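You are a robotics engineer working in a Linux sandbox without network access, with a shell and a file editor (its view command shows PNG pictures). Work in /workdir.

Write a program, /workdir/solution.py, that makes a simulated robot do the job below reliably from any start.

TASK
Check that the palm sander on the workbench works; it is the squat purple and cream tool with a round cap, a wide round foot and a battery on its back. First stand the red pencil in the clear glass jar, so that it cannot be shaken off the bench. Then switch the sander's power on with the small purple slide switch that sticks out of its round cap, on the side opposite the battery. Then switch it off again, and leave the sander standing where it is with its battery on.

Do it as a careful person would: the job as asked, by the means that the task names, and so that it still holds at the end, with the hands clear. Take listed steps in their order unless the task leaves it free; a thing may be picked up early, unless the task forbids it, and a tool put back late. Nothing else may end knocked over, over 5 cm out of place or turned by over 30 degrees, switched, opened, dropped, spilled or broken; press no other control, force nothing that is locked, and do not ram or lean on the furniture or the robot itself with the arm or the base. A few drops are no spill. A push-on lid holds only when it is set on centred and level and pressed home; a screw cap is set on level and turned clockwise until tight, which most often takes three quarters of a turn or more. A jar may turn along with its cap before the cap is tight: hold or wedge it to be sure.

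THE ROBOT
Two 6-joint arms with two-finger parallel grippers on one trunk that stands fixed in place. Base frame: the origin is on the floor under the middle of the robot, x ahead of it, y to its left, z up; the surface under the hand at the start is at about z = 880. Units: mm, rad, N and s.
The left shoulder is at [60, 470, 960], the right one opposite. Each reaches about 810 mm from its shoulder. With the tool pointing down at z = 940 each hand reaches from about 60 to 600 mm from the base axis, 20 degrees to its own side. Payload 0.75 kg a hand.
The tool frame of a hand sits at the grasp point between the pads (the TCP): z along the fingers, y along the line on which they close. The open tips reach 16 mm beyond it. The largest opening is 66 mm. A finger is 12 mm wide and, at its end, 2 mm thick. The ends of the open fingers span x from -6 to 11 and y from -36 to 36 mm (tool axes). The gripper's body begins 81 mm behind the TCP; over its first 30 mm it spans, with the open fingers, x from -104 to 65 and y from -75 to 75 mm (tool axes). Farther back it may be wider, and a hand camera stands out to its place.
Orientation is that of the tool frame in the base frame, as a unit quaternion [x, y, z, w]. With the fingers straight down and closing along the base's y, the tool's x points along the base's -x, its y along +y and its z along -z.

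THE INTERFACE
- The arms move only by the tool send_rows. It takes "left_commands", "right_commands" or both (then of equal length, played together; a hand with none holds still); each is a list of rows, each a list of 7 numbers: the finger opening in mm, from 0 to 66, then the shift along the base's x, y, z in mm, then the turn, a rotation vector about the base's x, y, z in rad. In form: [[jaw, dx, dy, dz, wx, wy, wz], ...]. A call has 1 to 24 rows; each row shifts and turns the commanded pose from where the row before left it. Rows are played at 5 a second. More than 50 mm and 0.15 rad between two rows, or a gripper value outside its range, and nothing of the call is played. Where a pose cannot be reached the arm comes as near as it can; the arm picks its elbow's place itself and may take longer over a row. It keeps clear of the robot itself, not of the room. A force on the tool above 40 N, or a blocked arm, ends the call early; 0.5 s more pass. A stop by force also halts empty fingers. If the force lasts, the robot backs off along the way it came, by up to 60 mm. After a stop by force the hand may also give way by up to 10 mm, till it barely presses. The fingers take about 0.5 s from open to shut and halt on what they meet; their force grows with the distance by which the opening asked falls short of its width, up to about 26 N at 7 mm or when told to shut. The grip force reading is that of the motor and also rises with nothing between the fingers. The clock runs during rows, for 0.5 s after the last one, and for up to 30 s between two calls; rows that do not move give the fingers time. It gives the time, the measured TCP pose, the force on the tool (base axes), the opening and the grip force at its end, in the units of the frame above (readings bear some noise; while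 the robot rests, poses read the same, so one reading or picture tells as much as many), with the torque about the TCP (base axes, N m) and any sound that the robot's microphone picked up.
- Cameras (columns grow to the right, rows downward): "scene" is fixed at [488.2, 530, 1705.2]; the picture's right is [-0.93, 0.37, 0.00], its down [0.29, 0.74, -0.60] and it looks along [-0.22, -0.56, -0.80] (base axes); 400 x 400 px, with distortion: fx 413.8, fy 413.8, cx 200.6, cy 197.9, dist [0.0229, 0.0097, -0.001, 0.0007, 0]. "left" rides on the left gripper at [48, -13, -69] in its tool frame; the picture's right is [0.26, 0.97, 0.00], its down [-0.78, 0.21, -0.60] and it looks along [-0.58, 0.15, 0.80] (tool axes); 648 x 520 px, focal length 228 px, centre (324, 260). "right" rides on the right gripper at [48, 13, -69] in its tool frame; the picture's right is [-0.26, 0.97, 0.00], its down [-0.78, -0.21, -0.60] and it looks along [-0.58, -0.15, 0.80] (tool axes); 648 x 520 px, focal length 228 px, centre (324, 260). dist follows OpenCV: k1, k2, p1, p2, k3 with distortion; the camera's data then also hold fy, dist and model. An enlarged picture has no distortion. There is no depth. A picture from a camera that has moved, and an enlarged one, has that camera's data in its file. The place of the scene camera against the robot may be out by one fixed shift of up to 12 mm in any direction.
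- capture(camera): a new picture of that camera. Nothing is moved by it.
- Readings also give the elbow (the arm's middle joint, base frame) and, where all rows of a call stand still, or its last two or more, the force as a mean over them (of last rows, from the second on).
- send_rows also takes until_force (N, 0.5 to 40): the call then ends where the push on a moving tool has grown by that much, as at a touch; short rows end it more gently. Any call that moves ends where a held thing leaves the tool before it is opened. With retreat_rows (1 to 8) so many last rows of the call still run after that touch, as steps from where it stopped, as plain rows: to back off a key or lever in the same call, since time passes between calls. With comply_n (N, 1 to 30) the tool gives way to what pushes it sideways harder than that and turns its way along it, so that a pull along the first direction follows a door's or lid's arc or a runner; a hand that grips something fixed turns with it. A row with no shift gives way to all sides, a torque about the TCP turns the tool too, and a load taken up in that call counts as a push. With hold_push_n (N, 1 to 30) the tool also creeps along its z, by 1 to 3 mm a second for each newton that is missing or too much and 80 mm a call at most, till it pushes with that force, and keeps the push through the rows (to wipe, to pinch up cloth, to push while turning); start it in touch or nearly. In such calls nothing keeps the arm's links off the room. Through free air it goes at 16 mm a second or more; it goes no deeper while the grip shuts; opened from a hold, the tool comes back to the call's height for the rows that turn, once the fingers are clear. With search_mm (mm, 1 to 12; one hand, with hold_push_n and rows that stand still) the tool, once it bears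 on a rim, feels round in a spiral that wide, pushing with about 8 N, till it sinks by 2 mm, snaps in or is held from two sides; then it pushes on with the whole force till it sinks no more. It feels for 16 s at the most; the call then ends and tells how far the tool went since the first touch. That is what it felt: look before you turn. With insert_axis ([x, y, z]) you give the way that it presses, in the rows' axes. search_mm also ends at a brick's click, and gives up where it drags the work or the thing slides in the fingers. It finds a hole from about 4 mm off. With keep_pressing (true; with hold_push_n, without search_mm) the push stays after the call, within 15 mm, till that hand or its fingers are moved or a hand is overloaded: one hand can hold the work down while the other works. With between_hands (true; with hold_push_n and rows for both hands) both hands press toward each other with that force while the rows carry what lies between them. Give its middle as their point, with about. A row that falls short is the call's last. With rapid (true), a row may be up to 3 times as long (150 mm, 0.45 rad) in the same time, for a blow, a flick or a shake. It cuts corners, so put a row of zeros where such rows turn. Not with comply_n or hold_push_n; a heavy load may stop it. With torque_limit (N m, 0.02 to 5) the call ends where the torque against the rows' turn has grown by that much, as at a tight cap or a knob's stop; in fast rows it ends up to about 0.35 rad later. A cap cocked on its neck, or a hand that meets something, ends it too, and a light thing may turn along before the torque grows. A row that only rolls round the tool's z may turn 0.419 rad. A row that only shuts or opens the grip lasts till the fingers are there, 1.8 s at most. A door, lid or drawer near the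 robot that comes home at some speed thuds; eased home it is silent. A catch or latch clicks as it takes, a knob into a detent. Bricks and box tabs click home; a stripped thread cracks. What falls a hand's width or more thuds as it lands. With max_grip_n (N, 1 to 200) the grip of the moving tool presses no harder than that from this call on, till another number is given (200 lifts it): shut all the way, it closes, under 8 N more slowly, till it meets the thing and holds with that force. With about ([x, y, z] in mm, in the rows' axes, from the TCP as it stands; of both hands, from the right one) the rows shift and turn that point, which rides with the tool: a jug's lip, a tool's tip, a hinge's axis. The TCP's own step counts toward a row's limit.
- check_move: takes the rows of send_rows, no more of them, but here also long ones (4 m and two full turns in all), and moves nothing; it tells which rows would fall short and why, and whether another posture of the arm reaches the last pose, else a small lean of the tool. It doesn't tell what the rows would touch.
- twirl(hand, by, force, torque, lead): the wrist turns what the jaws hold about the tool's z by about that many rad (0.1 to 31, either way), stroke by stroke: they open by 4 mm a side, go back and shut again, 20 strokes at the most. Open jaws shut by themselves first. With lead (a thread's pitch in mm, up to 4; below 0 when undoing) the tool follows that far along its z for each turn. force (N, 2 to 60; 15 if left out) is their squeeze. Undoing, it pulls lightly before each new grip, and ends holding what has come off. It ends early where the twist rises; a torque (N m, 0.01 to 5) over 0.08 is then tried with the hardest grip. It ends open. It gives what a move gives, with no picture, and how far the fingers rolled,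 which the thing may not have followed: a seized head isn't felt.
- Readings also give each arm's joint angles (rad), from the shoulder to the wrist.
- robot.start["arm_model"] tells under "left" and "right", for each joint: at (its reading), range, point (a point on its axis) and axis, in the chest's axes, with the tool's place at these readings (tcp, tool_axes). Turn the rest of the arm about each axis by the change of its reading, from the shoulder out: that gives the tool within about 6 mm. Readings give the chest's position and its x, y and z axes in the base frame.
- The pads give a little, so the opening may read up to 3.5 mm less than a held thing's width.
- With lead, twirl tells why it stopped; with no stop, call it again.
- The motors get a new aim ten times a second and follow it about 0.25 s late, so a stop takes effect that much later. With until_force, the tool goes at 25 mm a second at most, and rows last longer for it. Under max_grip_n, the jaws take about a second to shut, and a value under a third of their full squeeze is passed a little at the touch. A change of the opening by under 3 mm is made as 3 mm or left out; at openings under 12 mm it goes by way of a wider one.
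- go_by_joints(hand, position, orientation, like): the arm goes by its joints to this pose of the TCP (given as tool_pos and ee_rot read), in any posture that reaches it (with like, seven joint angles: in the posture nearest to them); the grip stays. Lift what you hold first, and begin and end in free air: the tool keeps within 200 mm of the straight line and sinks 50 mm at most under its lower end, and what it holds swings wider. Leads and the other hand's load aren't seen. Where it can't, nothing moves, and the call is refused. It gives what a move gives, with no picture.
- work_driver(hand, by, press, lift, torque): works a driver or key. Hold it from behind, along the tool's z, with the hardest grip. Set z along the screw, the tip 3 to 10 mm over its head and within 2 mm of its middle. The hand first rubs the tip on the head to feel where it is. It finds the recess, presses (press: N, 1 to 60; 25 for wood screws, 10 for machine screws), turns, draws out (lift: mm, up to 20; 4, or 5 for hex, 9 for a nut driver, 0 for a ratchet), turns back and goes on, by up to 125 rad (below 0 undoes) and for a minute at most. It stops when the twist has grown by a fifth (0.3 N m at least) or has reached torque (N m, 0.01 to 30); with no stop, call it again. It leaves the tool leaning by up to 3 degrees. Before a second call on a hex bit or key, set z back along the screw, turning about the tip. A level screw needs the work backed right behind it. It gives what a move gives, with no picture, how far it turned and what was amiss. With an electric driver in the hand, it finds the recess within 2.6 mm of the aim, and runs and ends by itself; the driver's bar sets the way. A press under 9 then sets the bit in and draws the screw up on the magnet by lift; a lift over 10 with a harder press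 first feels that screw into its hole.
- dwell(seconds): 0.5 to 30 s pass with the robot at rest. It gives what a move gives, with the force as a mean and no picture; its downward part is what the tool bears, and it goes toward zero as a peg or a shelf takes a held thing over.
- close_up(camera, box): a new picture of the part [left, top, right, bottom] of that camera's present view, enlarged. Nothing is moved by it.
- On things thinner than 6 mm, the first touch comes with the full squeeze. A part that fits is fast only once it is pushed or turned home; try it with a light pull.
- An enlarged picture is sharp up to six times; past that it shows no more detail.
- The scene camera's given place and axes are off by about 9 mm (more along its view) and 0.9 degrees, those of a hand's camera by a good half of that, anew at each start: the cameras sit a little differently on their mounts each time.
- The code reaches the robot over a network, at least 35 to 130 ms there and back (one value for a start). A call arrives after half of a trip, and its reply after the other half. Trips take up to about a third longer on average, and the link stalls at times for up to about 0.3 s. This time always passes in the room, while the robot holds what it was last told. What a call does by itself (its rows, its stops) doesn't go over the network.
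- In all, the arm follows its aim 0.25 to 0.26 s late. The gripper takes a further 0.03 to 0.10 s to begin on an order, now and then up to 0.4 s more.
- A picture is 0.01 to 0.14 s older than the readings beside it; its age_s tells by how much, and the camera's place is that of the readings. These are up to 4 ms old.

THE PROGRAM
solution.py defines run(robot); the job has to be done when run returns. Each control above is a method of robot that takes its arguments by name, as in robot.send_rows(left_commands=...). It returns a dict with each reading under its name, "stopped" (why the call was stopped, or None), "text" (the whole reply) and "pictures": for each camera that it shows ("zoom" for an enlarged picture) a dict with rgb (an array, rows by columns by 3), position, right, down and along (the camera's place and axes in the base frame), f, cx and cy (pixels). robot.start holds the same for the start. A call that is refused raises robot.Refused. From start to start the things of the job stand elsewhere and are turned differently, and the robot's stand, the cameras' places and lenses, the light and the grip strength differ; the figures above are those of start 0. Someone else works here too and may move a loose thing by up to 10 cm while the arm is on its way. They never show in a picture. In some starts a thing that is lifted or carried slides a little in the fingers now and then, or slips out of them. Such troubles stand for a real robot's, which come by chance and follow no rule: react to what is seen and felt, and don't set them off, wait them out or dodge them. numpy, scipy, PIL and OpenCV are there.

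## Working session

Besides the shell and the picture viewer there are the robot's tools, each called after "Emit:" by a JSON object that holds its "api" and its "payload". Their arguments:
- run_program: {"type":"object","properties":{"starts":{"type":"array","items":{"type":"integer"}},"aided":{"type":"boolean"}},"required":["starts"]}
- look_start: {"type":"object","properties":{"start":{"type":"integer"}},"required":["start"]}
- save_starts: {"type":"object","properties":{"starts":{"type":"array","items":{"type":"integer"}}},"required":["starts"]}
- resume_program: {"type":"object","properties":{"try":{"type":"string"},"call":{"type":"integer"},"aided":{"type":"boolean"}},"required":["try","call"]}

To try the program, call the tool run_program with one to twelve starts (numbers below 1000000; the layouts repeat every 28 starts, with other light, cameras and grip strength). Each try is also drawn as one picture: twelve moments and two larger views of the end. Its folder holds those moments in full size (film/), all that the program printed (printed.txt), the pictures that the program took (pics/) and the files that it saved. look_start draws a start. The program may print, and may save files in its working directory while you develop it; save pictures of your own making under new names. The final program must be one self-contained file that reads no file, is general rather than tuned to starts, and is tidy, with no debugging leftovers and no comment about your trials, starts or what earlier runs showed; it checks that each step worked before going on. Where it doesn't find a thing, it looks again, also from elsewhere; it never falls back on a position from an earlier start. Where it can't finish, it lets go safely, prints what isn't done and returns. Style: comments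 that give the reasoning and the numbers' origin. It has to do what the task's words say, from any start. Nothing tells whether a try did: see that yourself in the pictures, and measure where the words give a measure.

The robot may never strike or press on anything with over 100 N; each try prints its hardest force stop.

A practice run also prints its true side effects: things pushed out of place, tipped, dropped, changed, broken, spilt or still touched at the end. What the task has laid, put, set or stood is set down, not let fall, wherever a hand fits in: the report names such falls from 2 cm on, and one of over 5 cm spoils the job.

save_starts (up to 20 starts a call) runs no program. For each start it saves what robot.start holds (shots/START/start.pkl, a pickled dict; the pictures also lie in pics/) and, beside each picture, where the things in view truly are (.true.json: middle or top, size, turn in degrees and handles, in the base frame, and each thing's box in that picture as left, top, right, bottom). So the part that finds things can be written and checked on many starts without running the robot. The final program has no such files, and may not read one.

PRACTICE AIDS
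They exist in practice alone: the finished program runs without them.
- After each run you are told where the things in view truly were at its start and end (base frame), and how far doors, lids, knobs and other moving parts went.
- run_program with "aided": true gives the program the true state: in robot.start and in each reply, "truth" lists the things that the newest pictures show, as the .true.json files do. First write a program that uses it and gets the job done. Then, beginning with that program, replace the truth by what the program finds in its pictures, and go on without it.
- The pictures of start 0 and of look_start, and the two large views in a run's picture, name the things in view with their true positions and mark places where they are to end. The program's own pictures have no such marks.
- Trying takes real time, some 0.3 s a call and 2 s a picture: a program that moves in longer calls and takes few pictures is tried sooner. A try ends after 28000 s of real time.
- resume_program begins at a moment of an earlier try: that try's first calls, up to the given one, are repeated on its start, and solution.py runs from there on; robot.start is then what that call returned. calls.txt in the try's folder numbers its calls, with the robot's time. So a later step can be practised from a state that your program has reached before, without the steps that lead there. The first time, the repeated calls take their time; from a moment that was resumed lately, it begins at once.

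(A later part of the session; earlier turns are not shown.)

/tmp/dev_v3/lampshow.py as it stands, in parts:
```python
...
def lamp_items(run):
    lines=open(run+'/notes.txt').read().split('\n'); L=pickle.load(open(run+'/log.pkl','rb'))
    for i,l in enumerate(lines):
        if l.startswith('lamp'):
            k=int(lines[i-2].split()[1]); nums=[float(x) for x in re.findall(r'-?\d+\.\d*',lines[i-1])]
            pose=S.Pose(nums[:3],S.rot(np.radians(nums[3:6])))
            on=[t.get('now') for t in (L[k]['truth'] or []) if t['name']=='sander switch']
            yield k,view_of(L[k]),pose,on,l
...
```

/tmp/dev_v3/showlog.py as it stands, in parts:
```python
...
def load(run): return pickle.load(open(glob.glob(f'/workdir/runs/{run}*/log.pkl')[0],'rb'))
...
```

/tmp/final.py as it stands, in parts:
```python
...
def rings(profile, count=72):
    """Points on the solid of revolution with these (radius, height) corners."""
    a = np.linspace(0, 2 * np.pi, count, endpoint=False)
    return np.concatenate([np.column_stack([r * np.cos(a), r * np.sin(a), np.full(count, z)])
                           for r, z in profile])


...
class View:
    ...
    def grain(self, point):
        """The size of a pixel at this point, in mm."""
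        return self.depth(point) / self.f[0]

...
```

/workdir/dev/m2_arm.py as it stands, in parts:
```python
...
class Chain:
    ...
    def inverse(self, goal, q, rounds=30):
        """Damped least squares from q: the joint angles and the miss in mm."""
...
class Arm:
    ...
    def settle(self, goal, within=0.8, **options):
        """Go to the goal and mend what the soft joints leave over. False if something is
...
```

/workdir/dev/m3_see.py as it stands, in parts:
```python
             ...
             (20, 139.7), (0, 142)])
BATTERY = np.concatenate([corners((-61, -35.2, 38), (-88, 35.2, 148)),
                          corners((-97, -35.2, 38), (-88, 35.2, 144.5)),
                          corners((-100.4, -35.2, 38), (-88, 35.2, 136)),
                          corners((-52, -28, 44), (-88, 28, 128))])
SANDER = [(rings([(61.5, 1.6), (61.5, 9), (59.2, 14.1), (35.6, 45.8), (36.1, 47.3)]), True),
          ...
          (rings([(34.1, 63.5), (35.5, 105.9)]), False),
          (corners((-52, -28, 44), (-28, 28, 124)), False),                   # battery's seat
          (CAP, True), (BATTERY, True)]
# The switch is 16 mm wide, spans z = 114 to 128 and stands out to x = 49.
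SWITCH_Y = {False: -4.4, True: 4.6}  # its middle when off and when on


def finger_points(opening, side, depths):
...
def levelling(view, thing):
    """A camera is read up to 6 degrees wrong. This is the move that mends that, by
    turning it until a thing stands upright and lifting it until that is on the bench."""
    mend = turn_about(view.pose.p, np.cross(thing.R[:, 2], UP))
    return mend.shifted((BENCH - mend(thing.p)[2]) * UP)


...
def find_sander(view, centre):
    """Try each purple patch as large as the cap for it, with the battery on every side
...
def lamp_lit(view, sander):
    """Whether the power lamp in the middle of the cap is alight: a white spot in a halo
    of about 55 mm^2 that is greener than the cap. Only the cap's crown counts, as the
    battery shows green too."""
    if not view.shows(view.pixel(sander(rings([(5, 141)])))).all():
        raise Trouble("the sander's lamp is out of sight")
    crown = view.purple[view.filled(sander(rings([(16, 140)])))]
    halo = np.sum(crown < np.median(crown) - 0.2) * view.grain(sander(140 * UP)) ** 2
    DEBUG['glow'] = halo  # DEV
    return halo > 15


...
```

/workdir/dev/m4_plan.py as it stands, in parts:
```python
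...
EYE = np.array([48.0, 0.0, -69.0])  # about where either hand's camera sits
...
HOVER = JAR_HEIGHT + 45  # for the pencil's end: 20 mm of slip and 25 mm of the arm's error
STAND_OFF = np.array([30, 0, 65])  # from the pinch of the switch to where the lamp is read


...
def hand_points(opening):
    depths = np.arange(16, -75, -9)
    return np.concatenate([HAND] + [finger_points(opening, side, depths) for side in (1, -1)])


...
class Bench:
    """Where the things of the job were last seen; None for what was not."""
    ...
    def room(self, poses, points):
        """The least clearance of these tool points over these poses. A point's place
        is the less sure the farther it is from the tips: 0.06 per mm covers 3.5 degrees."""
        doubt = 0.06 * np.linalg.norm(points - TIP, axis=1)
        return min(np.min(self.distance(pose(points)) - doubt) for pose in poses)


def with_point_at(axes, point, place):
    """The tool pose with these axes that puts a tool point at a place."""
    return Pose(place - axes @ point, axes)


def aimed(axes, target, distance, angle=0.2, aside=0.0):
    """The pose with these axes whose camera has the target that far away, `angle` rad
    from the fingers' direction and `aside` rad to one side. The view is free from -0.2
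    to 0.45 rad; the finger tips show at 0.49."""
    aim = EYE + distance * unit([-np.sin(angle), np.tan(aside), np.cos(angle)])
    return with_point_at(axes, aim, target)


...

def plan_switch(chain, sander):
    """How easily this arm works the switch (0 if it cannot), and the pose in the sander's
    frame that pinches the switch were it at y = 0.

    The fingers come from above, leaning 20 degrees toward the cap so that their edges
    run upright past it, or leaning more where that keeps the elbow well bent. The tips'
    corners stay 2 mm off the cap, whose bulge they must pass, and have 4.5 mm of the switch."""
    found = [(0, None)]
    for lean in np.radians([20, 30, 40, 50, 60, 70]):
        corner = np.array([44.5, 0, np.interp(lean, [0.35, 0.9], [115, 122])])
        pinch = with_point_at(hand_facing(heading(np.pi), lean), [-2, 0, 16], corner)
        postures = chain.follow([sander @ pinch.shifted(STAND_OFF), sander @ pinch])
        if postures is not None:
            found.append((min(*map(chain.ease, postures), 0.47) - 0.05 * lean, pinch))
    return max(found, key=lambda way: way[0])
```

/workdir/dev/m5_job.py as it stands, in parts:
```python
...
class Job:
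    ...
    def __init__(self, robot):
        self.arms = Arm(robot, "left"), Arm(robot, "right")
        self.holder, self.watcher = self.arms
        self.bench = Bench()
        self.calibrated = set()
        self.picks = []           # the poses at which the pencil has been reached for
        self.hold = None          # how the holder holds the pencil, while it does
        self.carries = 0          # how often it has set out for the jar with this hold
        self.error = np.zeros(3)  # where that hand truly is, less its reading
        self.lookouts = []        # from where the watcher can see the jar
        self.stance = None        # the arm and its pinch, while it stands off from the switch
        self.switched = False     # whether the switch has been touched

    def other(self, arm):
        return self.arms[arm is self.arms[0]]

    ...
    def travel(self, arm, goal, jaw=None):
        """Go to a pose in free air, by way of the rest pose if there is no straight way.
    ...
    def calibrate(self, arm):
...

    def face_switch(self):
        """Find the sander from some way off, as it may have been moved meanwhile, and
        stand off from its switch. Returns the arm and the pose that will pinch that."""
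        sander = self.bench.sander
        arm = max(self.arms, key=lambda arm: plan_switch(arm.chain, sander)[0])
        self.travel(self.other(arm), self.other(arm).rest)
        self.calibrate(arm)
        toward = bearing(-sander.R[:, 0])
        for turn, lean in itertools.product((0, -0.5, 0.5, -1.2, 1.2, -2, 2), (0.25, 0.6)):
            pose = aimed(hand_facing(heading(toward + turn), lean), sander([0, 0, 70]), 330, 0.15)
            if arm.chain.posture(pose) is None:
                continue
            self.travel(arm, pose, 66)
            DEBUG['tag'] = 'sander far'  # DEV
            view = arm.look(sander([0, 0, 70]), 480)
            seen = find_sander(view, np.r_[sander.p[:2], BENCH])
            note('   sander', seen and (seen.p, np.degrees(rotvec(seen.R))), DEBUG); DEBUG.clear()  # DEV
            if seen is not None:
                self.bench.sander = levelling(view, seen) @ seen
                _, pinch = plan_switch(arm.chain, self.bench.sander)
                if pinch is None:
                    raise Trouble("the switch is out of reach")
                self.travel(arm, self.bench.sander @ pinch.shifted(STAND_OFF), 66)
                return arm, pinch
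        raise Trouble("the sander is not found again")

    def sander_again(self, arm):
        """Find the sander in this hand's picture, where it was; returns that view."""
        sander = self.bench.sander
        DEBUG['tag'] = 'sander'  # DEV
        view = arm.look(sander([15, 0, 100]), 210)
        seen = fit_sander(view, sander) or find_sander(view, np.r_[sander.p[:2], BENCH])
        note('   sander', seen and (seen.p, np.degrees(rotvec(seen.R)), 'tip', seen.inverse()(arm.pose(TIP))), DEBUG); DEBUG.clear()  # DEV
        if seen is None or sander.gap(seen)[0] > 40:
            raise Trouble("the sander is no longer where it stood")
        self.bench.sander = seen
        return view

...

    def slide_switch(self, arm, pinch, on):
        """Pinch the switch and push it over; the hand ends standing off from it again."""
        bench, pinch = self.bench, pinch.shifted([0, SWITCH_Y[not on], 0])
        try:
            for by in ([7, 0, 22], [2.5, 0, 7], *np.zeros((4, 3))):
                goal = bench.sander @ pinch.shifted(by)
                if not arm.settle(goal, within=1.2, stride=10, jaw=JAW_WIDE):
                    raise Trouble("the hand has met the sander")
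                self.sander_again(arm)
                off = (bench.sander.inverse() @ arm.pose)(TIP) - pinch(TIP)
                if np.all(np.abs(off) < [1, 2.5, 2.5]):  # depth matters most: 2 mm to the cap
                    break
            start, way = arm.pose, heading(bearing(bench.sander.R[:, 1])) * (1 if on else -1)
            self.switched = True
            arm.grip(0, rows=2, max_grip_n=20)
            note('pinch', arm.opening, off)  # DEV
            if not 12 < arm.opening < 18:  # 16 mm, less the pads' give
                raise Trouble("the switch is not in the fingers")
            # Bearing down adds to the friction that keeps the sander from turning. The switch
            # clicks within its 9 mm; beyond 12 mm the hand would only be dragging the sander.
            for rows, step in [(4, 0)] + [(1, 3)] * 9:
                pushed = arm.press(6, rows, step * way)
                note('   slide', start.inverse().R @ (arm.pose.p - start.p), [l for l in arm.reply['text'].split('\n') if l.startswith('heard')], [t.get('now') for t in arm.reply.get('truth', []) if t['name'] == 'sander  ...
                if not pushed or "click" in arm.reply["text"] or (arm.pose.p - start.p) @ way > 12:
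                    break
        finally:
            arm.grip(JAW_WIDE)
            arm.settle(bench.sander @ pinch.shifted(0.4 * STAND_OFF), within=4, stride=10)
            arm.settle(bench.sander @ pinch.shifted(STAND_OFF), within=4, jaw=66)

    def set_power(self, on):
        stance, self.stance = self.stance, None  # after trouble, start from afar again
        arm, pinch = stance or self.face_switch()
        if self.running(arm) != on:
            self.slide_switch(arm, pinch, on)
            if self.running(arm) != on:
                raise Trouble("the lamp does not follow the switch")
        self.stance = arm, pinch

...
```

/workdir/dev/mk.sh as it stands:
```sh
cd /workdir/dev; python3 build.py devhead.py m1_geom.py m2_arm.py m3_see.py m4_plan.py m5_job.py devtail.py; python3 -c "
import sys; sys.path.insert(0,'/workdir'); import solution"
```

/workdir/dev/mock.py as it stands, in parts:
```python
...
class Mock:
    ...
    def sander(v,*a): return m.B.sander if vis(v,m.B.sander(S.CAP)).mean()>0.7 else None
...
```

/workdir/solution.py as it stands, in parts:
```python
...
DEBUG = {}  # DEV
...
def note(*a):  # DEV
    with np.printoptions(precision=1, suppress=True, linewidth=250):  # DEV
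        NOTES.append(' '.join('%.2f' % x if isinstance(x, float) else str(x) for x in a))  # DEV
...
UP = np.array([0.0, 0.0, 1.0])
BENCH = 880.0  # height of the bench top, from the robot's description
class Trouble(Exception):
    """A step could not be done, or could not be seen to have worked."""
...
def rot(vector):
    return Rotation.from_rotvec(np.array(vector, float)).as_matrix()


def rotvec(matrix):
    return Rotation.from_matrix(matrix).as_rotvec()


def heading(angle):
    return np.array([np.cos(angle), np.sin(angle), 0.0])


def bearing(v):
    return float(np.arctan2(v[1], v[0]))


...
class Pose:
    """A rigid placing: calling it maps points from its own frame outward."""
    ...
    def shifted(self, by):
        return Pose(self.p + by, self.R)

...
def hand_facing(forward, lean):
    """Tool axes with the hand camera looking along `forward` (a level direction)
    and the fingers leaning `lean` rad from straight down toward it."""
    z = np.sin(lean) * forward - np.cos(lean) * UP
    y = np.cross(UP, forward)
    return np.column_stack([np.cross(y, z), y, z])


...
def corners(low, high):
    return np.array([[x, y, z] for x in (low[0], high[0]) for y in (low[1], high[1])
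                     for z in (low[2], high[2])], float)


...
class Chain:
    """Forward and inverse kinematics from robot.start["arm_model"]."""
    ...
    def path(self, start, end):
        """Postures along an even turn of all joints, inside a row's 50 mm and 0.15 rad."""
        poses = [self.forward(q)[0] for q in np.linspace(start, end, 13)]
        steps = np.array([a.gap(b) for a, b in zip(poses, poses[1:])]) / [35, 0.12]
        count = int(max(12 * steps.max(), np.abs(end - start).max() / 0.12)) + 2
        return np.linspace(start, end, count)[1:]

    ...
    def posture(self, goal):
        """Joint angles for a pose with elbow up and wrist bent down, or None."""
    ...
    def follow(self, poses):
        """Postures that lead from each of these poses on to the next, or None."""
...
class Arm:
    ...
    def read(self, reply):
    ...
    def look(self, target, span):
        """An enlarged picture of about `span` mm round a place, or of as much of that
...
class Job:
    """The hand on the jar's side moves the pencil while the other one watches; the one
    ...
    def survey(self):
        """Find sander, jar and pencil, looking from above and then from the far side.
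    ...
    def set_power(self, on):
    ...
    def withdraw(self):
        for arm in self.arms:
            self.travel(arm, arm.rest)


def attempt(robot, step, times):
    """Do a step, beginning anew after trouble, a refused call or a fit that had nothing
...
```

View /workdir/pics/m.png

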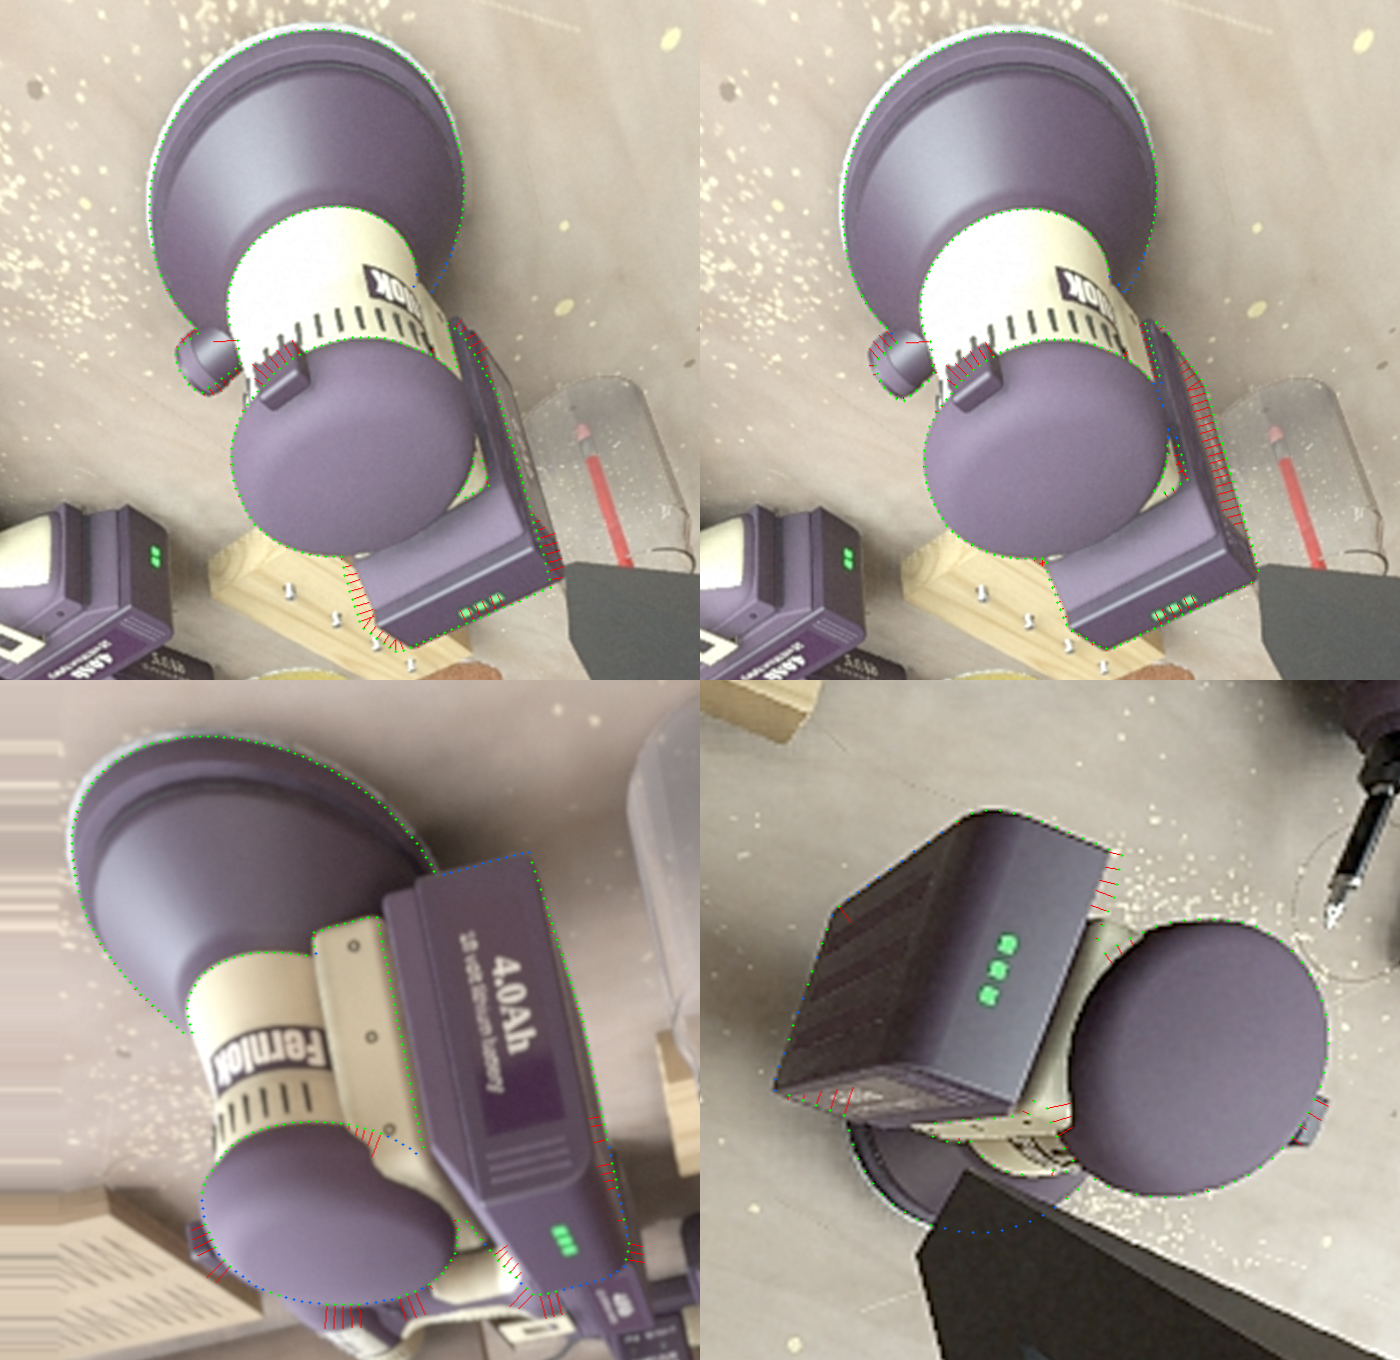

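```bash
cd /workdir/dev; python3 - <<'EOF'
s=open('m3_see.py').read()
s=s.replace("corners((-61, -35.2, 38), (-88, 35.2, 148))","corners((-58.7, -35.2, 38), (-88, 35.2, 148))")
s=s.replace("corners((-52, -28, 44), (-88, 28, 128))","corners((-47, -33, 40), (-88, 33, 131))")
s=s.replace("(corners((-52, -28, 44), (-28, 28, 124)), False), ","(corners((-47, -32, 42), (-24, 32, 122)), False), ")
open('m3_see.py','w').write(s)

s=open('m4_plan.py').read()
old=s[s.index('def plan_switch('):]
new='''def sander_views(chain, bench):
    """Poses that show the sander from some way off. Near and steep ones from the switch's
    side come first; the farther, flatter ones serve at the end of the reach."""
    toward, turns = bearing(-bench.sander.R[:, 0]), (0, -0.5, 0.5, -1.2, 1.2, -2, 2)
    for far, turn, lean in [*itertools.product([330], turns, (0.25, 0.6)),
                            *itertools.product([420], turns, (0.6, 0.8))]:
        pose = aimed(hand_facing(heading(toward + turn), lean), bench.sander(70 * UP), far, 0.15)
        if chain.posture(pose) is not None and bench.room([pose], hand_points(66)) > 25:
            yield pose


def plan_switch(chain, sander):
    """How easily this arm works the switch (0 if it cannot), and the pose in the sander's
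    frame that pinches the switch were it at y = 0.

    The fingers come from above, leaning 20 degrees toward the cap so that their edges
    run upright past it, or leaning more where that keeps the elbow well bent. The tips'
    corners stay 2 mm off the cap, whose bulge they must pass, and have 4.5 mm of the switch.
    At the end of the reach, tipping the hand sideways brings the wrist 30 mm nearer."""
    found = [(0, None)]
    for lean, tip in itertools.product(np.radians([20, 30, 40, 50, 60, 70]), (0, -0.2, 0.2)):
        corner = np.array([44.5, 0, np.interp(lean, [0.35, 0.9], [115, 122])])
        axes = rot([tip, 0, 0]) @ hand_facing(heading(np.pi), lean)
        pinch = with_point_at(axes, [-2, 0, 16], corner)
        postures = chain.follow([sander @ pinch.shifted(STAND_OFF), sander @ pinch])
        if postures is not None:
            ease = min(*map(chain.ease, postures), 0.47)
            found.append((ease * (1 - 0.1 * lean - abs(tip)), pinch))
    return max(found, key=lambda way: way[0])
'''
open('m4_plan.py','w').write(s.replace(old,new))

s=open('m5_job.py').read()
old=s[s.index('    def face_switch('):s.index('    def sander_again(')]
new='''    def face_switch(self):
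        """Find the sander from some way off, as it may have been moved meanwhile, and
        stand off from its switch. Returns the arm and the pose that will pinch that."""
        bench = self.bench

        def merit(arm):  # if the switch seems out of reach, the arm on its side takes a look
            return (plan_switch(arm.chain, bench.sander)[0],
                    -np.linalg.norm(arm.chain.shoulder - bench.sander([200, 0, 0])))

        arm, lack = max(self.arms, key=merit), "the sander is not found again"
        self.travel(self.other(arm), self.other(arm).rest)
        self.calibrate(arm)
        for pose in sander_views(arm.chain, bench):
            self.travel(arm, pose, 66)
            DEBUG['tag'] = 'sander far'  # DEV
            view = arm.look(bench.sander(70 * UP), 480)
            seen = find_sander(view, np.r_[bench.sander.p[:2], BENCH])
            note('   sander', seen and (seen.p, np.degrees(rotvec(seen.R))), DEBUG); DEBUG.clear()  # DEV
            if seen is not None:
                bench.sander, lack = levelling(view, seen) @ seen, "the switch is out of reach"
                _, pinch = plan_switch(arm.chain, bench.sander)
                note('   plan', _, pinch and np.degrees(rotvec(pinch.R @ hand_facing(heading(np.pi), 0).T)))  # DEV
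                if pinch is not None:
                    self.travel(arm, bench.sander @ pinch.shifted(STAND_OFF), 66)
                    return arm, pinch
        raise Trouble(lack)

'''
open('m5_job.py','w').write(s.replace(old,new))
EOF
grep -n "corners((-" m3_see.py; sh mk.sh; cat > t_reach.py <<'EOF'
import sys, pickle, numpy as np
sys.path.insert(0,'/workdir')
import solution as S
from solution import *
st=pickle.load(open('/workdir/shots/11/start.pkl','rb')); ch=S.Chain(st,'right')
for yaw in(-95,-90,-85,-80):
    print('yaw',yaw)
    for y in(-60,-30,0,70):
        row=[]
        for x in (450,500,530,550,570,590,610):
            B=Bench(); B.sander=S.Pose([x,y,880],S.rot([0,0,np.radians(yaw)]))
            e,p=S.plan_switch(ch,B.sander); n=len(list(S.sander_views(ch,B)))
            z=p.R[:,2] if p else None
            row.append('%.2f %s v%d'%(e,'  -   ' if p is None else '%2d/%3d'%(round(np.degrees(np.arcsin(-z[0]))),round(np.degrees(np.arcsin(p.R[2,1])))),n))
        print('  y %3d'%y,' | '.join(row))
EOF
OMP_NUM_THREADS=1 python3 t_reach.py
```

```text
21:BATTERY = np.concatenate([corners((-58.7, -35.2, 38), (-88, 35.2, 148)),
22:                          corners((-97, -35.2, 38), (-88, 35.2, 144.5)),
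23:                          corners((-100.4, -35.2, 38), (-88, 35.2, 136)),
24:                          corners((-47, -33, 40), (-88, 33, 131))])
29:          (corners((-47, -32, 42), (-24, 32, 122)), False),                   # battery's seat
yaw -95
  y -60 0.45 20/  0 v9 | 0.45 30/  0 v8 | 0.44 40/  0 v8 | 0.44 40/  0 v7 | 0.43 50/  0 v7 | 0.42 60/  0 v6 | 0.37 70/  0 v6
  y -30 0.45 20/  0 v9 | 0.45 30/  0 v8 | 0.44 40/  0 v7 | 0.43 50/  0 v7 | 0.42 50/  0 v7 | 0.40 70/  0 v6 | 0.32 70/  0 v5
  y   0 0.45 20/  0 v9 | 0.44 40/  0 v8 | 0.43 50/  0 v7 | 0.43 50/  0 v6 | 0.42 60/  0 v6 | 0.36 70/  0 v4 | 0.27 70/  0 v2
  y  70 0.44 40/  0 v6 | 0.43 50/  0 v5 | 0.42 60/  0 v5 | 0.37 70/  0 v5 | 0.29 70/  0 v2 | 0.20 70/-11 v2 | 0.00   -    v2
yaw -90
  y -60 0.45 20/  0 v9 | 0.45 30/  0 v8 | 0.44 40/  0 v7 | 0.43 50/  0 v6 | 0.42 60/  0 v6 | 0.36 70/  0 v6 | 0.27 70/  0 v6
  y -30 0.45 20/  0 v9 | 0.44 40/  0 v8 | 0.43 50/  0 v7 | 0.42 60/  0 v6 | 0.40 60/  0 v6 | 0.32 70/  0 v6 | 0.23 70/-11 v5
  y   0 0.45 30/  0 v9 | 0.44 40/  0 v7 | 0.43 50/  0 v7 | 0.42 60/  0 v6 | 0.35 70/  0 v6 | 0.26 70/  0 v4 | 0.17 70/-11 v2
  y  70 0.44 40/  0 v6 | 0.42 60/  0 v5 | 0.37 70/  0 v4 | 0.29 70/  0 v2 | 0.20 70/-11 v2 | 0.00   -    v2 | 0.00   -    v2
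yaw -85
  y -60 0.45 20/  0 v8 | 0.44 40/  0 v7 | 0.43 50/  0 v6 | 0.42 60/  0 v6 | 0.35 70/  0 v6 | 0.25 70/-11 v6 | 0.08 70/-11 v4
  y -30 0.45 20/  0 v8 | 0.44 40/  0 v7 | 0.42 60/  0 v6 | 0.40 60/  0 v6 | 0.32 60/-11 v6 | 0.22 70/-11 v5 | 0.00   -    v4
  y   0 0.45 30/  0 v8 | 0.43 50/  0 v7 | 0.42 60/  0 v6 | 0.34 70/  0 v6 | 0.25 70/-11 v5 | 0.12 70/-11 v4 | 0.00   -    v3
  y  70 0.43 50/  0 v7 | 0.39 70/  0 v5 | 0.28 60/-11 v3 | 0.19 70/-11 v2 | 0.00   -    v2 | 0.00   -    v2 | 0.00   -    v2
yaw -80
  y -60 0.45 20/  0 v8 | 0.43 50/  0 v6 | 0.42 60/  0 v6 | 0.34 70/  0 v6 | 0.25 70/-11 v5 | 0.00   -    v5 | 0.00   -    v4
  y -30 0.45 30/  0 v8 | 0.43 50/  0 v6 | 0.38 70/  0 v6 | 0.30 60/-11 v6 | 0.18 70/-11 v5 | 0.00   -    v4 | 0.00   -    v4
  y   0 0.44 40/  0 v7 | 0.42 60/  0 v6 | 0.33 70/  0 v6 | 0.24 70/-11 v5 | 0.00   -    v4 | 0.00   -    v4 | 0.00   -    v4
  y  70 0.43 50/  0 v7 | 0.31 70/  0 v6 | 0.17 70/-11 v3 | 0.00   -    v2 | 0.00   -    v2 | 0.00   -    v2 | 0.00   -    v2
```

```bash
cd /workdir/dev; for r in 015_start123 016_start128 015_start131 016_start133 015_start112; do echo $r; grep -E "^lamp|^pinch" ../runs/$r/notes.txt | sed -E "s/'share': [0-9.]+,?//; s/np.float64//" | tr '\n' ' '; echo; done; OMP_NUM_THREADS=1 python3 - <<'EOF'
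import sys; sys.path.insert(0,'/workdir')
from lampshow import *
for run in ['015_start123','016_start128','015_start131','015_start112']:
    for k,v,pose,on,l in list(lamp_items('/workdir/runs/'+run))[:1]:
        e=pose.inverse()(v.pose.p); print(run,e.round(),np.degrees(np.arctan2(e[2]-141,np.hypot(*e[:2]))).round())
EOF
python3 lampshow.py 015_start123 016_start128 015_start112
```

```text
015_start123
lamp False {'glow': 0.0} pinch 15.00 [ 0.1  1.2 -1.2] lamp True {'glow': 50.33183913099807} lamp True {'glow': 52.84608986151251} lamp True {'glow': 34.61917215508238} pinch 15.00 [-0.4  0.3  2.3] lamp False {'glow': 0.0} 
016_start128
lamp False {'glow': 0.0} pinch 15.20 [ 0.1 -1.   0.7] lamp True {'glow': 52.76405487873001} lamp True {'glow': 54.15851405167785} pinch 15.20 [-0.7  0.3  0.1] lamp False {'glow': 0.0} 
015_start131
lamp False {'glow': 0.0} pinch 15.40 [-1.   0.1 -0.2] lamp True {'glow': 35.679418307548644} lamp True {'glow': 32.32995990336335} pinch 15.20 [-0.1 -0.3  0.5] lamp False {'glow': 0.0} 
016_start133
lamp False {'glow': 0.0} pinch 15.10 [ 0.2  0.5 -0.9] lamp True {'glow': 55.508514897222604} lamp True {'glow': 53.64612695298144} pinch 15.10 [0.6 0.7 0.1] lamp False {'glow': 0.0} 
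015_start112
lamp False {'glow': 0.0} pinch 15.40 [ 0.2 -0.5  0.4] lamp True {'glow': 56.643362759020505} lamp True {'glow': 56.0456980907056} pinch 15.40 [-0.   0.9 -0.4] lamp False {'glow': 0.0} 
015_start123 [175. -19. 222.] 25.0
016_start128 [155. -28. 245.] 34.0
015_start131 [152. -17. 209.] 24.0
015_start112 [156.  -4. 244.] 33.0
```

View /workdir/pics/m.png

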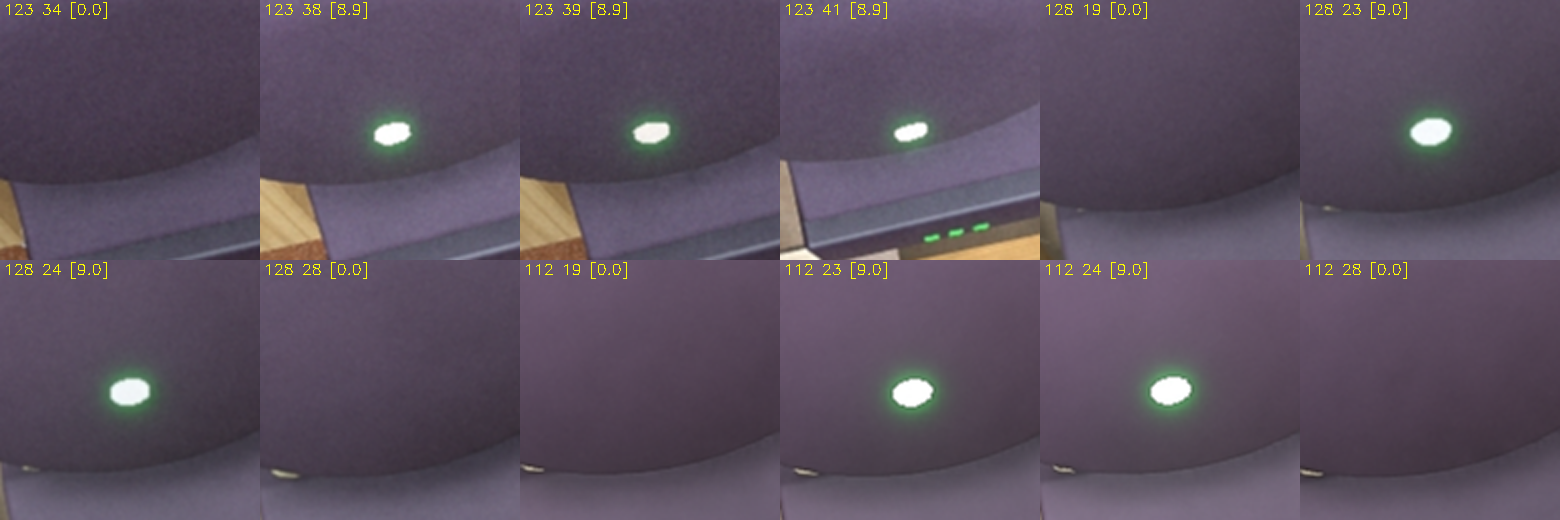

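```bash
cd /workdir/dev; cat mk.sh; grep -v settle ../runs/015_start123/notes.txt | sed -n '/sander far/,$p' | cut -c1-170 | sed -E 's/array//g' | grep -v "^  look" | head -60
```

```text
cd /workdir/dev; python3 build.py devhead.py m1_geom.py m2_arm.py m3_see.py m4_plan.py m5_job.py devtail.py; python3 -c "
import sys; sys.path.insert(0,'/workdir'); import solution"
   sander (([549. , -33.4, 877.3]), ([ -1.2,   0.4, -94.6])) {'fingers': (1.0, ([-0.9,  0.5,  7.8]), ([-0.2,  0.3, -0.7])), 'guess': [0.82, 0.44], 'sh
travel right [ 547.7 -116.7 1075.4] rise 0 1
   sander (([546.7, -32.9, 876.6]), ([ -1.7,   0.3, -92.1]), 'tip', ([ 79.9,  -0.9, 182. ])) {'share': 0.8}
lamp False {'glow': 0.0}
   sander (([546.6, -32.5, 876.6]), ([ -1.9,   0. , -92.5]), 'tip', ([ 56.5,  -3.1, 138.1])) {'share': 0.85}
   sander (([547. , -32.2, 876.8]), ([ -1.9,  -0. , -92.3]), 'tip', ([ 51.6,  -5.5, 115.9])) {'share': 0.85}
   sander (([546.7, -32.2, 876.7]), ([ -1.9,  -0. , -92.3]), 'tip', ([ 48.4,  -3.2, 115.1])) {'share': 0.86}
pinch 15.00 [ 0.1  1.2 -1.2]
   slide [-0.1  0.  -0.1] [] [0.4]
   slide [-0.1  0.  -0.1] [] [0.4]
   slide [-1.1 -1.5 -0.6] [] [0.4]
   slide [-1.  -4.1 -0.2] [] [0.4]
   slide [-0.  -8.4 -0.6] [] [0.5]
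   slide [ -0.2 -10.7  -0.6] [] [1.0]
   slide [ -0.4 -15.   -0.4] [] [6.2]
   sander (([553. , -34.4, 876.2]), ([ -1.7,   0.2, -87. ]), 'tip', ([ 76.5, -21.1, 179.6])) {'share': 0.81}
lamp True {'glow': 50.33183913099807}
   sander (([552.9, -34.4, 876.1]), ([ -1.7,   0.2, -87. ]), 'tip', ([ 76.5, -21. , 179.7])) {'share': 0.8}
lamp True {'glow': 52.84608986151251}
TROUBLE the right hand cannot reach where it has to go
travel right [ 491.1 -165.1 1157.7] rise 0 1
   sander (([555.5, -34.5, 876.8]), ([ -1.1,   0.5, -87.2])) {'guess': [0.65, 0.36], 'share': 0.83}
travel right [ 565.5 -121.3 1073.3] rise 0 1
   sander (([547.6, -34.7, 875.3]), ([ -2.9,   0.4, -86.8]), 'tip', ([ 79.3,   6.3, 188.6])) {'share': 0.74}
lamp True {'glow': 34.61917215508238}
   sander (([548.8, -32.5, 875.5]), ([ -2.6,   0.4, -89. ]), 'tip', ([ 56.3,   5.3, 139.1])) {'share': 0.8}
   sander (([548.7, -32.1, 875.7]), ([ -2.6,   0.4, -89.3]), 'tip', ([ 49.4,   5. , 124.3])) {'share': 0.8}
   sander (([548.9, -31.8, 876. ]), ([ -2.6,   0.4, -89.7]), 'tip', ([ 46.6,   4.9, 119.9])) {'share': 0.8}
pinch 15.00 [-0.4  0.3  2.3]
   slide [-0.  -0.6  0.2] [] [9.0]
   slide [0.3 0.1 0.1] [] [8.7]
   slide [ 0.4  2.4 -0.1] [] [6.5]
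   slide [ 0.6  6.3 -0. ] [] [2.3]
   slide [ 0.9  8.9 -0.2] ['heard: click'] [-0.0]
   sander (([546.2, -34.4, 875.4]), ([ -2.7,   0.4, -88.2]), 'tip', ([ 76.4,   5.1, 187.1])) {'share': 0.73}
lamp False {'glow': 0.0}
travel left [ 280.1  423.  1180. ] rise 0 1
travel right [ 279.9 -423.  1180. ] rise 0 1
```

```bash
cd /workdir/dev; python3 - <<'EOF'
s=open('m4_plan.py').read()
s=s.replace("STAND_OFF = np.array([30, 0, 65])  # from the pinch of the switch to where the lamp is read\n","")
old=s[s.index('def plan_switch('):]
new='''def plan_switch(chain, sander):
    """How easily this arm works the switch (0 if it cannot), and two poses in the sander's
    frame: one pinches the switch were it at y = 0, the other stands off to read the lamp.

    The fingers come from above, leaning 20 degrees toward the cap so that their edges
    run upright past it, or leaning more where that keeps the elbow well bent. The tips'
    corners stay 2 mm off the cap, whose bulge they must pass, and have 4.5 mm of the switch.
    The lamp lies flat, so the camera rises 100 mm above it, off to one side if need be."""
    found = [(0, None, None)]
    for lean, aside in itertools.product(np.radians([20, 30, 40, 50, 60, 70]), (0, -0.3, 0.3)):
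        if DEBUG_LEAN and abs(np.degrees(lean) - DEBUG_LEAN[0]) > 1: continue  # DEV
        corner = np.array([44.5, 0, np.interp(lean, [0.35, 0.9], [115, 122])])
        pinch = with_point_at(hand_facing(heading(np.pi), lean), [-2, 0, 16], corner)
        stand = Pose(R=rot(aside * UP)) @ pinch.shifted([30, 0, LAMP_HEIGHT + 100 - pinch(EYE)[2]])
        postures = chain.follow([sander @ stand, sander @ pinch])
        if postures is not None:
            ease = min(*map(chain.ease, postures), 0.47)
            found.append((ease - 0.05 * (lean + abs(aside)), pinch, stand))
    return max(found, key=lambda way: way[0])
'''
open('m4_plan.py','w').write(s.replace(old,new))

s=open('m3_see.py').read()
s=s.replace("SWITCH_Y = {False: -4.4, True: 4.6}  # its middle when off and when on\n","SWITCH_Y = {False: -4.4, True: 4.6}  # its middle when off and when on\nLAMP_HEIGHT = 141.0  # it sits in the middle of the cap\n")
s=s.replace("rings([(5, 141)])","rings([(5, LAMP_HEIGHT)])").replace("rings([(16, 140)])","rings([(16, LAMP_HEIGHT - 1)])").replace("view.grain(sander(140 * UP)) ** 2","view.grain(sander(LAMP_HEIGHT * UP)) ** 2")
s=s.replace("Whether the power lamp in the middle of the cap is alight: a white spot in a halo\n    of about 55 mm^2 that is greener than the cap. Only the cap's crown counts, as the\n    battery shows green too.","Whether the power lamp is alight: a white spot in a halo of about 55 mm^2 that is\n    greener than the cap. Only the cap's crown counts, as the battery shows green too.")
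open('m3_see.py','w').write(s)

s=open('m5_job.py').read()
def rep(a,b):
    global s
    assert s.count(a)==1,a
    s=s.replace(a,b)
rep("self.stance = None        # the arm and its pinch, while it stands off from the switch","self.poised = None        # the arm that stands off from the switch, while one does")
rep("Returns the arm and the pose that will pinch that.","Returns the arm that does.")
rep("""                _, pinch = plan_switch(arm.chain, bench.sander)
                note('   plan', _, pinch and np.degrees(rotvec(pinch.R @ hand_facing(heading(np.pi), 0).T)))  # DEV
                if pinch is not None:
                    self.travel(arm, bench.sander @ pinch.shifted(STAND_OFF), 66)
                    return arm, pinch
""","""                _, _, stand = plan_switch(arm.chain, bench.sander)
                note('   plan', stand and np.degrees(rotvec(stand.R @ hand_facing(heading(np.pi), 0).T)))  # DEV
                if stand is not None:
                    self.travel(arm, bench.sander @ stand, 66)
                    return arm
""")
rep("def slide_switch(self, arm, pinch, on):","def slide_switch(self, arm, on):")
rep("""        bench, pinch = self.bench, pinch.shifted([0, SWITCH_Y[not on], 0])
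""","""        bench = self.bench
        ease, pinch, stand = plan_switch(arm.chain, bench.sander)
        note('   plan', ease, stand and np.degrees(rotvec(stand.R @ hand_facing(heading(np.pi), 0).T)))  # DEV
        if not ease:
            raise Trouble("the switch is out of reach")
        pinch = pinch.shifted([0, SWITCH_Y[not on], 0])
""")
rep("arm.settle(bench.sander @ pinch.shifted(0.4 * STAND_OFF), within=4, stride=10)","arm.settle(bench.sander @ pinch.shifted([12, 0, 26]), within=4, stride=10)")
rep("arm.settle(bench.sander @ pinch.shifted(STAND_OFF), within=4, jaw=66)","arm.settle(bench.sander @ stand, within=4, jaw=66)")
rep("""        stance, self.stance = self.stance, None  # after trouble, start from afar again
        arm, pinch = stance or self.face_switch()
""","""        arm, self.poised = self.poised or self.face_switch(), None  # trouble means facing it anew
""")
rep("self.slide_switch(arm, pinch, on)","self.slide_switch(arm, on)")
rep("self.stance = arm, pinch","self.poised = arm")
open('m5_job.py','w').write(s)
EOF
cat devhead.py devtail.py; grep -n "STAND_OFF\|stance" m*.py | grep -v distance
```

```text
import pickle, time, traceback, os  # DEV
LOG = []  # DEV
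DEBUG = {}  # DEV
NOTES = []  # DEV
def note(*a):  # DEV
    with np.printoptions(precision=1, suppress=True, linewidth=250):  # DEV
        NOTES.append(' '.join('%.2f' % x if isinstance(x, float) else str(x) for x in a))  # DEV
import numpy as _np; _np.set_printoptions(legacy='1.25')  # DEV
_run = run  # DEV
def run(robot):  # DEV
    try: _run(robot)  # DEV
    except Exception: print(traceback.format_exc()[-900:])  # DEV
    print([n[:70] for n in NOTES if n.startswith(('TROUBLE', 'STOPPED'))][:8])  # DEV
    open('notes.txt', 'w').write('\n'.join(NOTES)); pickle.dump(LOG, open('log.pkl', 'wb'))  # DEV
m1_geom.py:68:        """Distance (mm) and angle (rad) to another pose."""
mont.py:5:        im=cv2.imread(f) if isinstance(f,str) else f
mont.py:8:        if isinstance(f,str): cv2.putText(c,f[-32:],(4,14),0,0.5,(0,255,255),1)
```

```bash
cd /workdir/dev; echo "DEBUG_LEAN = []  # DEV" >> devhead.py; sh mk.sh; cat > t_reach.py <<'EOF'
import sys, pickle, numpy as np
sys.path.insert(0,'/workdir')
import solution as S
from solution import *
st=pickle.load(open('/workdir/shots/11/start.pkl','rb')); ch=S.Chain(st,'right')
for yaw in(-95,-90,-85,-80):
    print('yaw',yaw)
    for y in(-60,-30,0,70):
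        row=[]
        for x in (450,500,530,550,570,590,610):
            B=Bench(); B.sander=S.Pose([x,y,880],S.rot([0,0,np.radians(yaw)]))
            e,p,q=S.plan_switch(ch,B.sander); n=len(list(S.sander_views(ch,B)))
            z=p.R[:,2] if p else None
            row.append('%.2f %s v%d'%(e,'  -   ' if p is None else '%2d/%3d'%(round(np.degrees(np.arcsin(-z[0]))),round(np.degrees(rotvec(q.R@p.R.T)[2]))),n))
        print('  y %3d'%y,' | '.join(row))
EOF
OMP_NUM_THREADS=1 python3 t_reach.py
cat >> ../solution.py <<'EOF'
def _run(robot):
    job = Job(robot); job.survey()
    for lean in (70, 60, 50):
        DEBUG_LEAN[:] = [lean]; job.poised = None; note('LEAN', lean)
        for on in (True, False): attempt(robot, lambda: job.set_power(on), 3)
    job.withdraw()
EOF
```

```text
yaw -95
  y -60 0.45 20/  0 v9 | 0.44 30/  0 v8 | 0.44 40/  0 v8 | 0.43 50/  0 v7 | 0.42 40/-17 v7 | 0.41 70/  0 v6 | 0.34 70/-17 v6
  y -30 0.45 20/  0 v9 | 0.44 30/  0 v8 | 0.43 50/  0 v7 | 0.42 40/-17 v7 | 0.41 50/-17 v7 | 0.38 70/-17 v6 | 0.29 70/-17 v5
  y   0 0.45 20/  0 v9 | 0.44 40/  0 v8 | 0.43 50/  0 v7 | 0.42 60/  0 v6 | 0.41 70/  0 v6 | 0.33 70/-17 v4 | 0.23 70/-17 v2
  y  70 0.44 40/  0 v6 | 0.42 60/  0 v5 | 0.41 70/  0 v5 | 0.32 60/-17 v5 | 0.25 70/-17 v2 | 0.13 70/-17 v2 | 0.00   -    v2
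yaw -90
  y -60 0.45 20/  0 v9 | 0.44 30/  0 v8 | 0.43 30/-17 v7 | 0.42 40/-17 v6 | 0.41 50/-17 v6 | 0.34 60/-17 v6 | 0.23 70/-17 v6
  y -30 0.45 20/  0 v9 | 0.44 40/  0 v8 | 0.42 40/-17 v7 | 0.41 50/-17 v6 | 0.38 60/-17 v6 | 0.29 70/-17 v6 | 0.16 70/-17 v5
  y   0 0.44 30/  0 v9 | 0.43 50/  0 v7 | 0.42 60/  0 v7 | 0.40 60/-17 v6 | 0.33 70/-17 v6 | 0.22 70/-17 v4 | 0.00   -    v2
  y  70 0.43 50/  0 v6 | 0.41 70/  0 v5 | 0.34 70/-17 v4 | 0.25 70/-17 v2 | 0.12 70/-17 v2 | 0.00   -    v2 | 0.00   -    v2
yaw -85
  y -60 0.45 20/  0 v8 | 0.44 40/  0 v7 | 0.42 40/-17 v6 | 0.41 50/-17 v6 | 0.34 60/-17 v6 | 0.22 70/-17 v6 | 0.00   -    v4
  y -30 0.45 20/  0 v8 | 0.43 30/-17 v7 | 0.41 50/-17 v6 | 0.38 60/-17 v6 | 0.28 70/-17 v6 | 0.15 70/-17 v5 | 0.00   -    v4
  y   0 0.44 30/  0 v8 | 0.42 40/-17 v7 | 0.40 60/-17 v6 | 0.32 70/-17 v6 | 0.21 70/-17 v5 | 0.00   -    v4 | 0.00   -    v3
  y  70 0.42 50/  0 v7 | 0.37 70/-17 v5 | 0.24 70/-17 v3 | 0.09 70/-17 v2 | 0.00   -    v2 | 0.00   -    v2 | 0.00   -    v2
yaw -80
  y -60 0.45 20/  0 v8 | 0.43 30/-17 v6 | 0.41 50/-17 v6 | 0.33 60/-17 v6 | 0.20 70/-17 v5 | 0.00   -    v5 | 0.00   -    v4
  y -30 0.44 30/  0 v8 | 0.42 40/-17 v6 | 0.38 60/-17 v6 | 0.26 70/-17 v6 | 0.13 70/-17 v5 | 0.00   -    v4 | 0.00   -    v4
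  y   0 0.44 40/  0 v7 | 0.41 50/-17 v6 | 0.31 60/-17 v6 | 0.19 70/-17 v5 | 0.00   -    v4 | 0.00   -    v4 | 0.00   -    v4
  y  70 0.41 50/-17 v7 | 0.27 70/-17 v6 | 0.00   -    v3 | 0.00   -    v2 | 0.00   -    v2 | 0.00   -    v2 | 0.00   -    v2
```

Emit:
{"api": "run_program", "payload": {"starts": [151,123,128], "aided": true}}

```text
start 151: the program ran to its end; ended at 304 s after 282 calls; force stops 0; side effects: none; picture: runs/025_start151/film.png
truly, at the start (base frame, mm): pencil middle [437.0, 103.0, 884.0], turned 99.0 degrees; glass brush jar middle [513.0, 271.0, 934.0], turned -40.0 degrees; sander switch middle [545.0, -75.0, 1002.0], slid to 0.0 (shut 0.0, open 9.0); four amp hour battery middle [550.0, 45.0, 972.0], turned -90.0 degrees; palm sander middle [552.0, -30.0, 951.0], turned -90.0 degrees; medium sanding disc middle [550.0, -30.0, 881.0], turned -90.0 degrees
truly, at the end (base frame, mm): pencil middle [437.0, 103.0, 884.0], turned 99.0 degrees; glass brush jar middle [513.0, 271.0, 934.0], turned -40.0 degrees; sander switch middle [550.0, -78.0, 1002.0], slid to 0.0 (shut 0.0, open 9.0)
truly, parts that move: sander switch slides from 0 (shut) to 9 (open) mm: 0 at the start, 0 to 9 on the way, 0 at the end; purple driver bit turns from 0 (shut) to 360 (open) degrees: -0 at the start, -0 to -0 on the way, -0 at the end; purple driver trigger slides from 0 (shut) to 8 (open) mm: -0 at the start, -0 to -0 on the way, -0 at the end; right workbench drawer slides from 0 (shut) to 380 (open) mm: 0 at the start, 0 to 0 on the way, 0 at the end; middle workbench drawer slides from 0 (shut) to 380 (open) mm: 0 at the start, 0 to 0 on the way, 0 at the end; fourth cleat screw slides from 0 (shut) to 8 (open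) mm: 8 at the start, 8 to 8 on the way, 8 at the end; purple driver direction switch slides from -4 (shut) to 4 (open) mm: -4 at the start, -4 to -4 on the way, -4 at the end; third cleat screw slides from 0 (shut) to 8 (open) mm: 8 at the start, 8 to 8 on the way, 8 at the end
Setback: the switch is not in the fingers.
Setback: the lamp does not follow the switch.
Setback: the sander is no longer where it stood.
Setback: the switch is not in the fingers.
['TROUBLE the switch is not in the fingers', 'TROUBLE the lamp does not follow the switch', 'TROUBLE the sander is no longer where it stood', 'TROUBLE the switch is not in the fingers']

start 123: the program ran to its end; ended at 324 s after 301 calls; force stops 0; side effects: none; picture: runs/025_start123/film.png
truly, at the start (base frame, mm): pencil middle [437.0, 103.0, 884.0], turned 99.0 degrees; glass brush jar middle [513.0, 271.0, 934.0], turned -40.0 degrees; sander switch middle [545.0, -75.0, 1002.0], slid to 0.0 (shut 0.0, open 9.0); four amp hour battery middle [550.0, 45.0, 972.0], turned -90.0 degrees; palm sander middle [552.0, -30.0, 951.0], turned -90.0 degrees; medium sanding disc middle [550.0, -30.0, 881.0], turned -90.0 degrees
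truly, at the end (base frame, mm): pencil middle [437.0, 103.0, 884.0], turned 99.0 degrees; glass brush jar middle [513.0, 271.0, 934.0], turned -40.0 degrees; sander switch middle [541.0, -78.0, 1002.0], slid to 0.0 (shut 0.0, open 9.0)
truly, parts that move: sander switch slides from 0 (shut) to 9 (open) mm: 0 at the start, 0 to 9 on the way, 0 at the end; purple driver bit turns from 0 (shut) to 360 (open) degrees: -0 at the start, -0 to -0 on the way, -0 at the end; purple driver trigger slides from 0 (shut) to 8 (open) mm: -0 at the start, -0 to -0 on the way, -0 at the end; right workbench drawer slides from 0 (shut) to 380 (open) mm: 0 at the start, 0 to 0 on the way, 0 at the end; middle workbench drawer slides from 0 (shut) to 380 (open) mm: 0 at the start, 0 to 0 on the way, 0 at the end; purple driver direction switch slides from -4 (shut) to 4 (open) mm: -4 at the start, -4 to -4 on the way, -4 at the end; fourth cleat screw slides from 0 (shut) to 8 (open) mm: 8 at the start, 8 to 8 on the way, 8 at the end; third cleat screw slides from 0 (shut) to 8 (open) mm: 8 at the start, 8 to 8 on the way, 8 at the end
Setback: the sander is no longer where it stood.
Setback: the lamp does not follow the switch.
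Setback: the lamp does not follow the switch.
['TROUBLE the sander is no longer where it stood', 'STOPPED 96.90 [540.9 -90.7 988.6] stopped in row 1 (right hand): the h', 'TROUBLE the lamp does not follow the switch', 'TROUBLE the lamp does not follow the switch']

start 128: the program ran to its end; ended at 250 s after 228 calls; force stops 0; side effects: none; picture: runs/025_start128/film.png
truly, at the start (base frame, mm): pencil middle [361.0, 186.0, 884.0], turned 79.0 degrees; glass brush jar middle [457.0, 117.0, 934.0], turned 21.0 degrees; sander switch middle [496.0, -125.0, 1002.0], slid to 0.0 (shut 0.0, open 9.0); four amp hour battery middle [500.0, -5.0, 972.0], turned -90.0 degrees; palm sander middle [502.0, -80.0, 951.0], turned -90.0 degrees; medium sanding disc middle [500.0, -80.0, 881.0], turned -90.0 degrees
truly, at the end (base frame, mm): pencil middle [361.0, 186.0, 884.0], turned 79.0 degrees; glass brush jar middle [457.0, 117.0, 934.0], turned 21.0 degrees; sander switch middle [512.0, -118.0, 1002.0], slid to 0.1 (shut 0.0, open 9.0)
truly, parts that move: sander switch slides from 0 (shut) to 9 (open) mm: 0 at the start, 0 to 9 on the way, 0.1 at the end; purple driver bit turns from 0 (shut) to 360 (open) degrees: -0 at the start, -0 to -0 on the way, -0 at the end; purple driver trigger slides from 0 (shut) to 8 (open) mm: -0 at the start, -0 to -0 on the way, -0 at the end; right workbench drawer slides from 0 (shut) to 380 (open) mm: 0 at the start, 0 to 0 on the way, 0 at the end; middle workbench drawer slides from 0 (shut) to 380 (open) mm: 0 at the start, 0 to 0 on the way, 0 at the end; fourth cleat screw slides from 0 (shut) to 8 (open) mm: 8 at the start, 8 to 8 on the way, 8 at the end; third cleat screw slides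 from 0 (shut) to 8 (open) mm: 8 at the start, 8 to 8 on the way, 8 at the end; second cleat screw slides from 0 (shut) to 8 (open) mm: 8 at the start, 8 to 8 on the way, 8 at the end
Setback: the right hand cannot reach where it has to go.
Setback: the right hand cannot reach where it has to go.
Setback: the right hand cannot reach where it has to go.
Setback: the lamp does not follow the switch.
Setback: the lamp does not follow the switch.
['TROUBLE the right hand cannot reach where it has to go', 'TROUBLE the right hand cannot reach where it has to go', 'TROUBLE the right hand cannot reach where it has to go', 'TROUBLE the lamp does not follow the switch', 'TROUBLE the lamp does not follow the switch']
```

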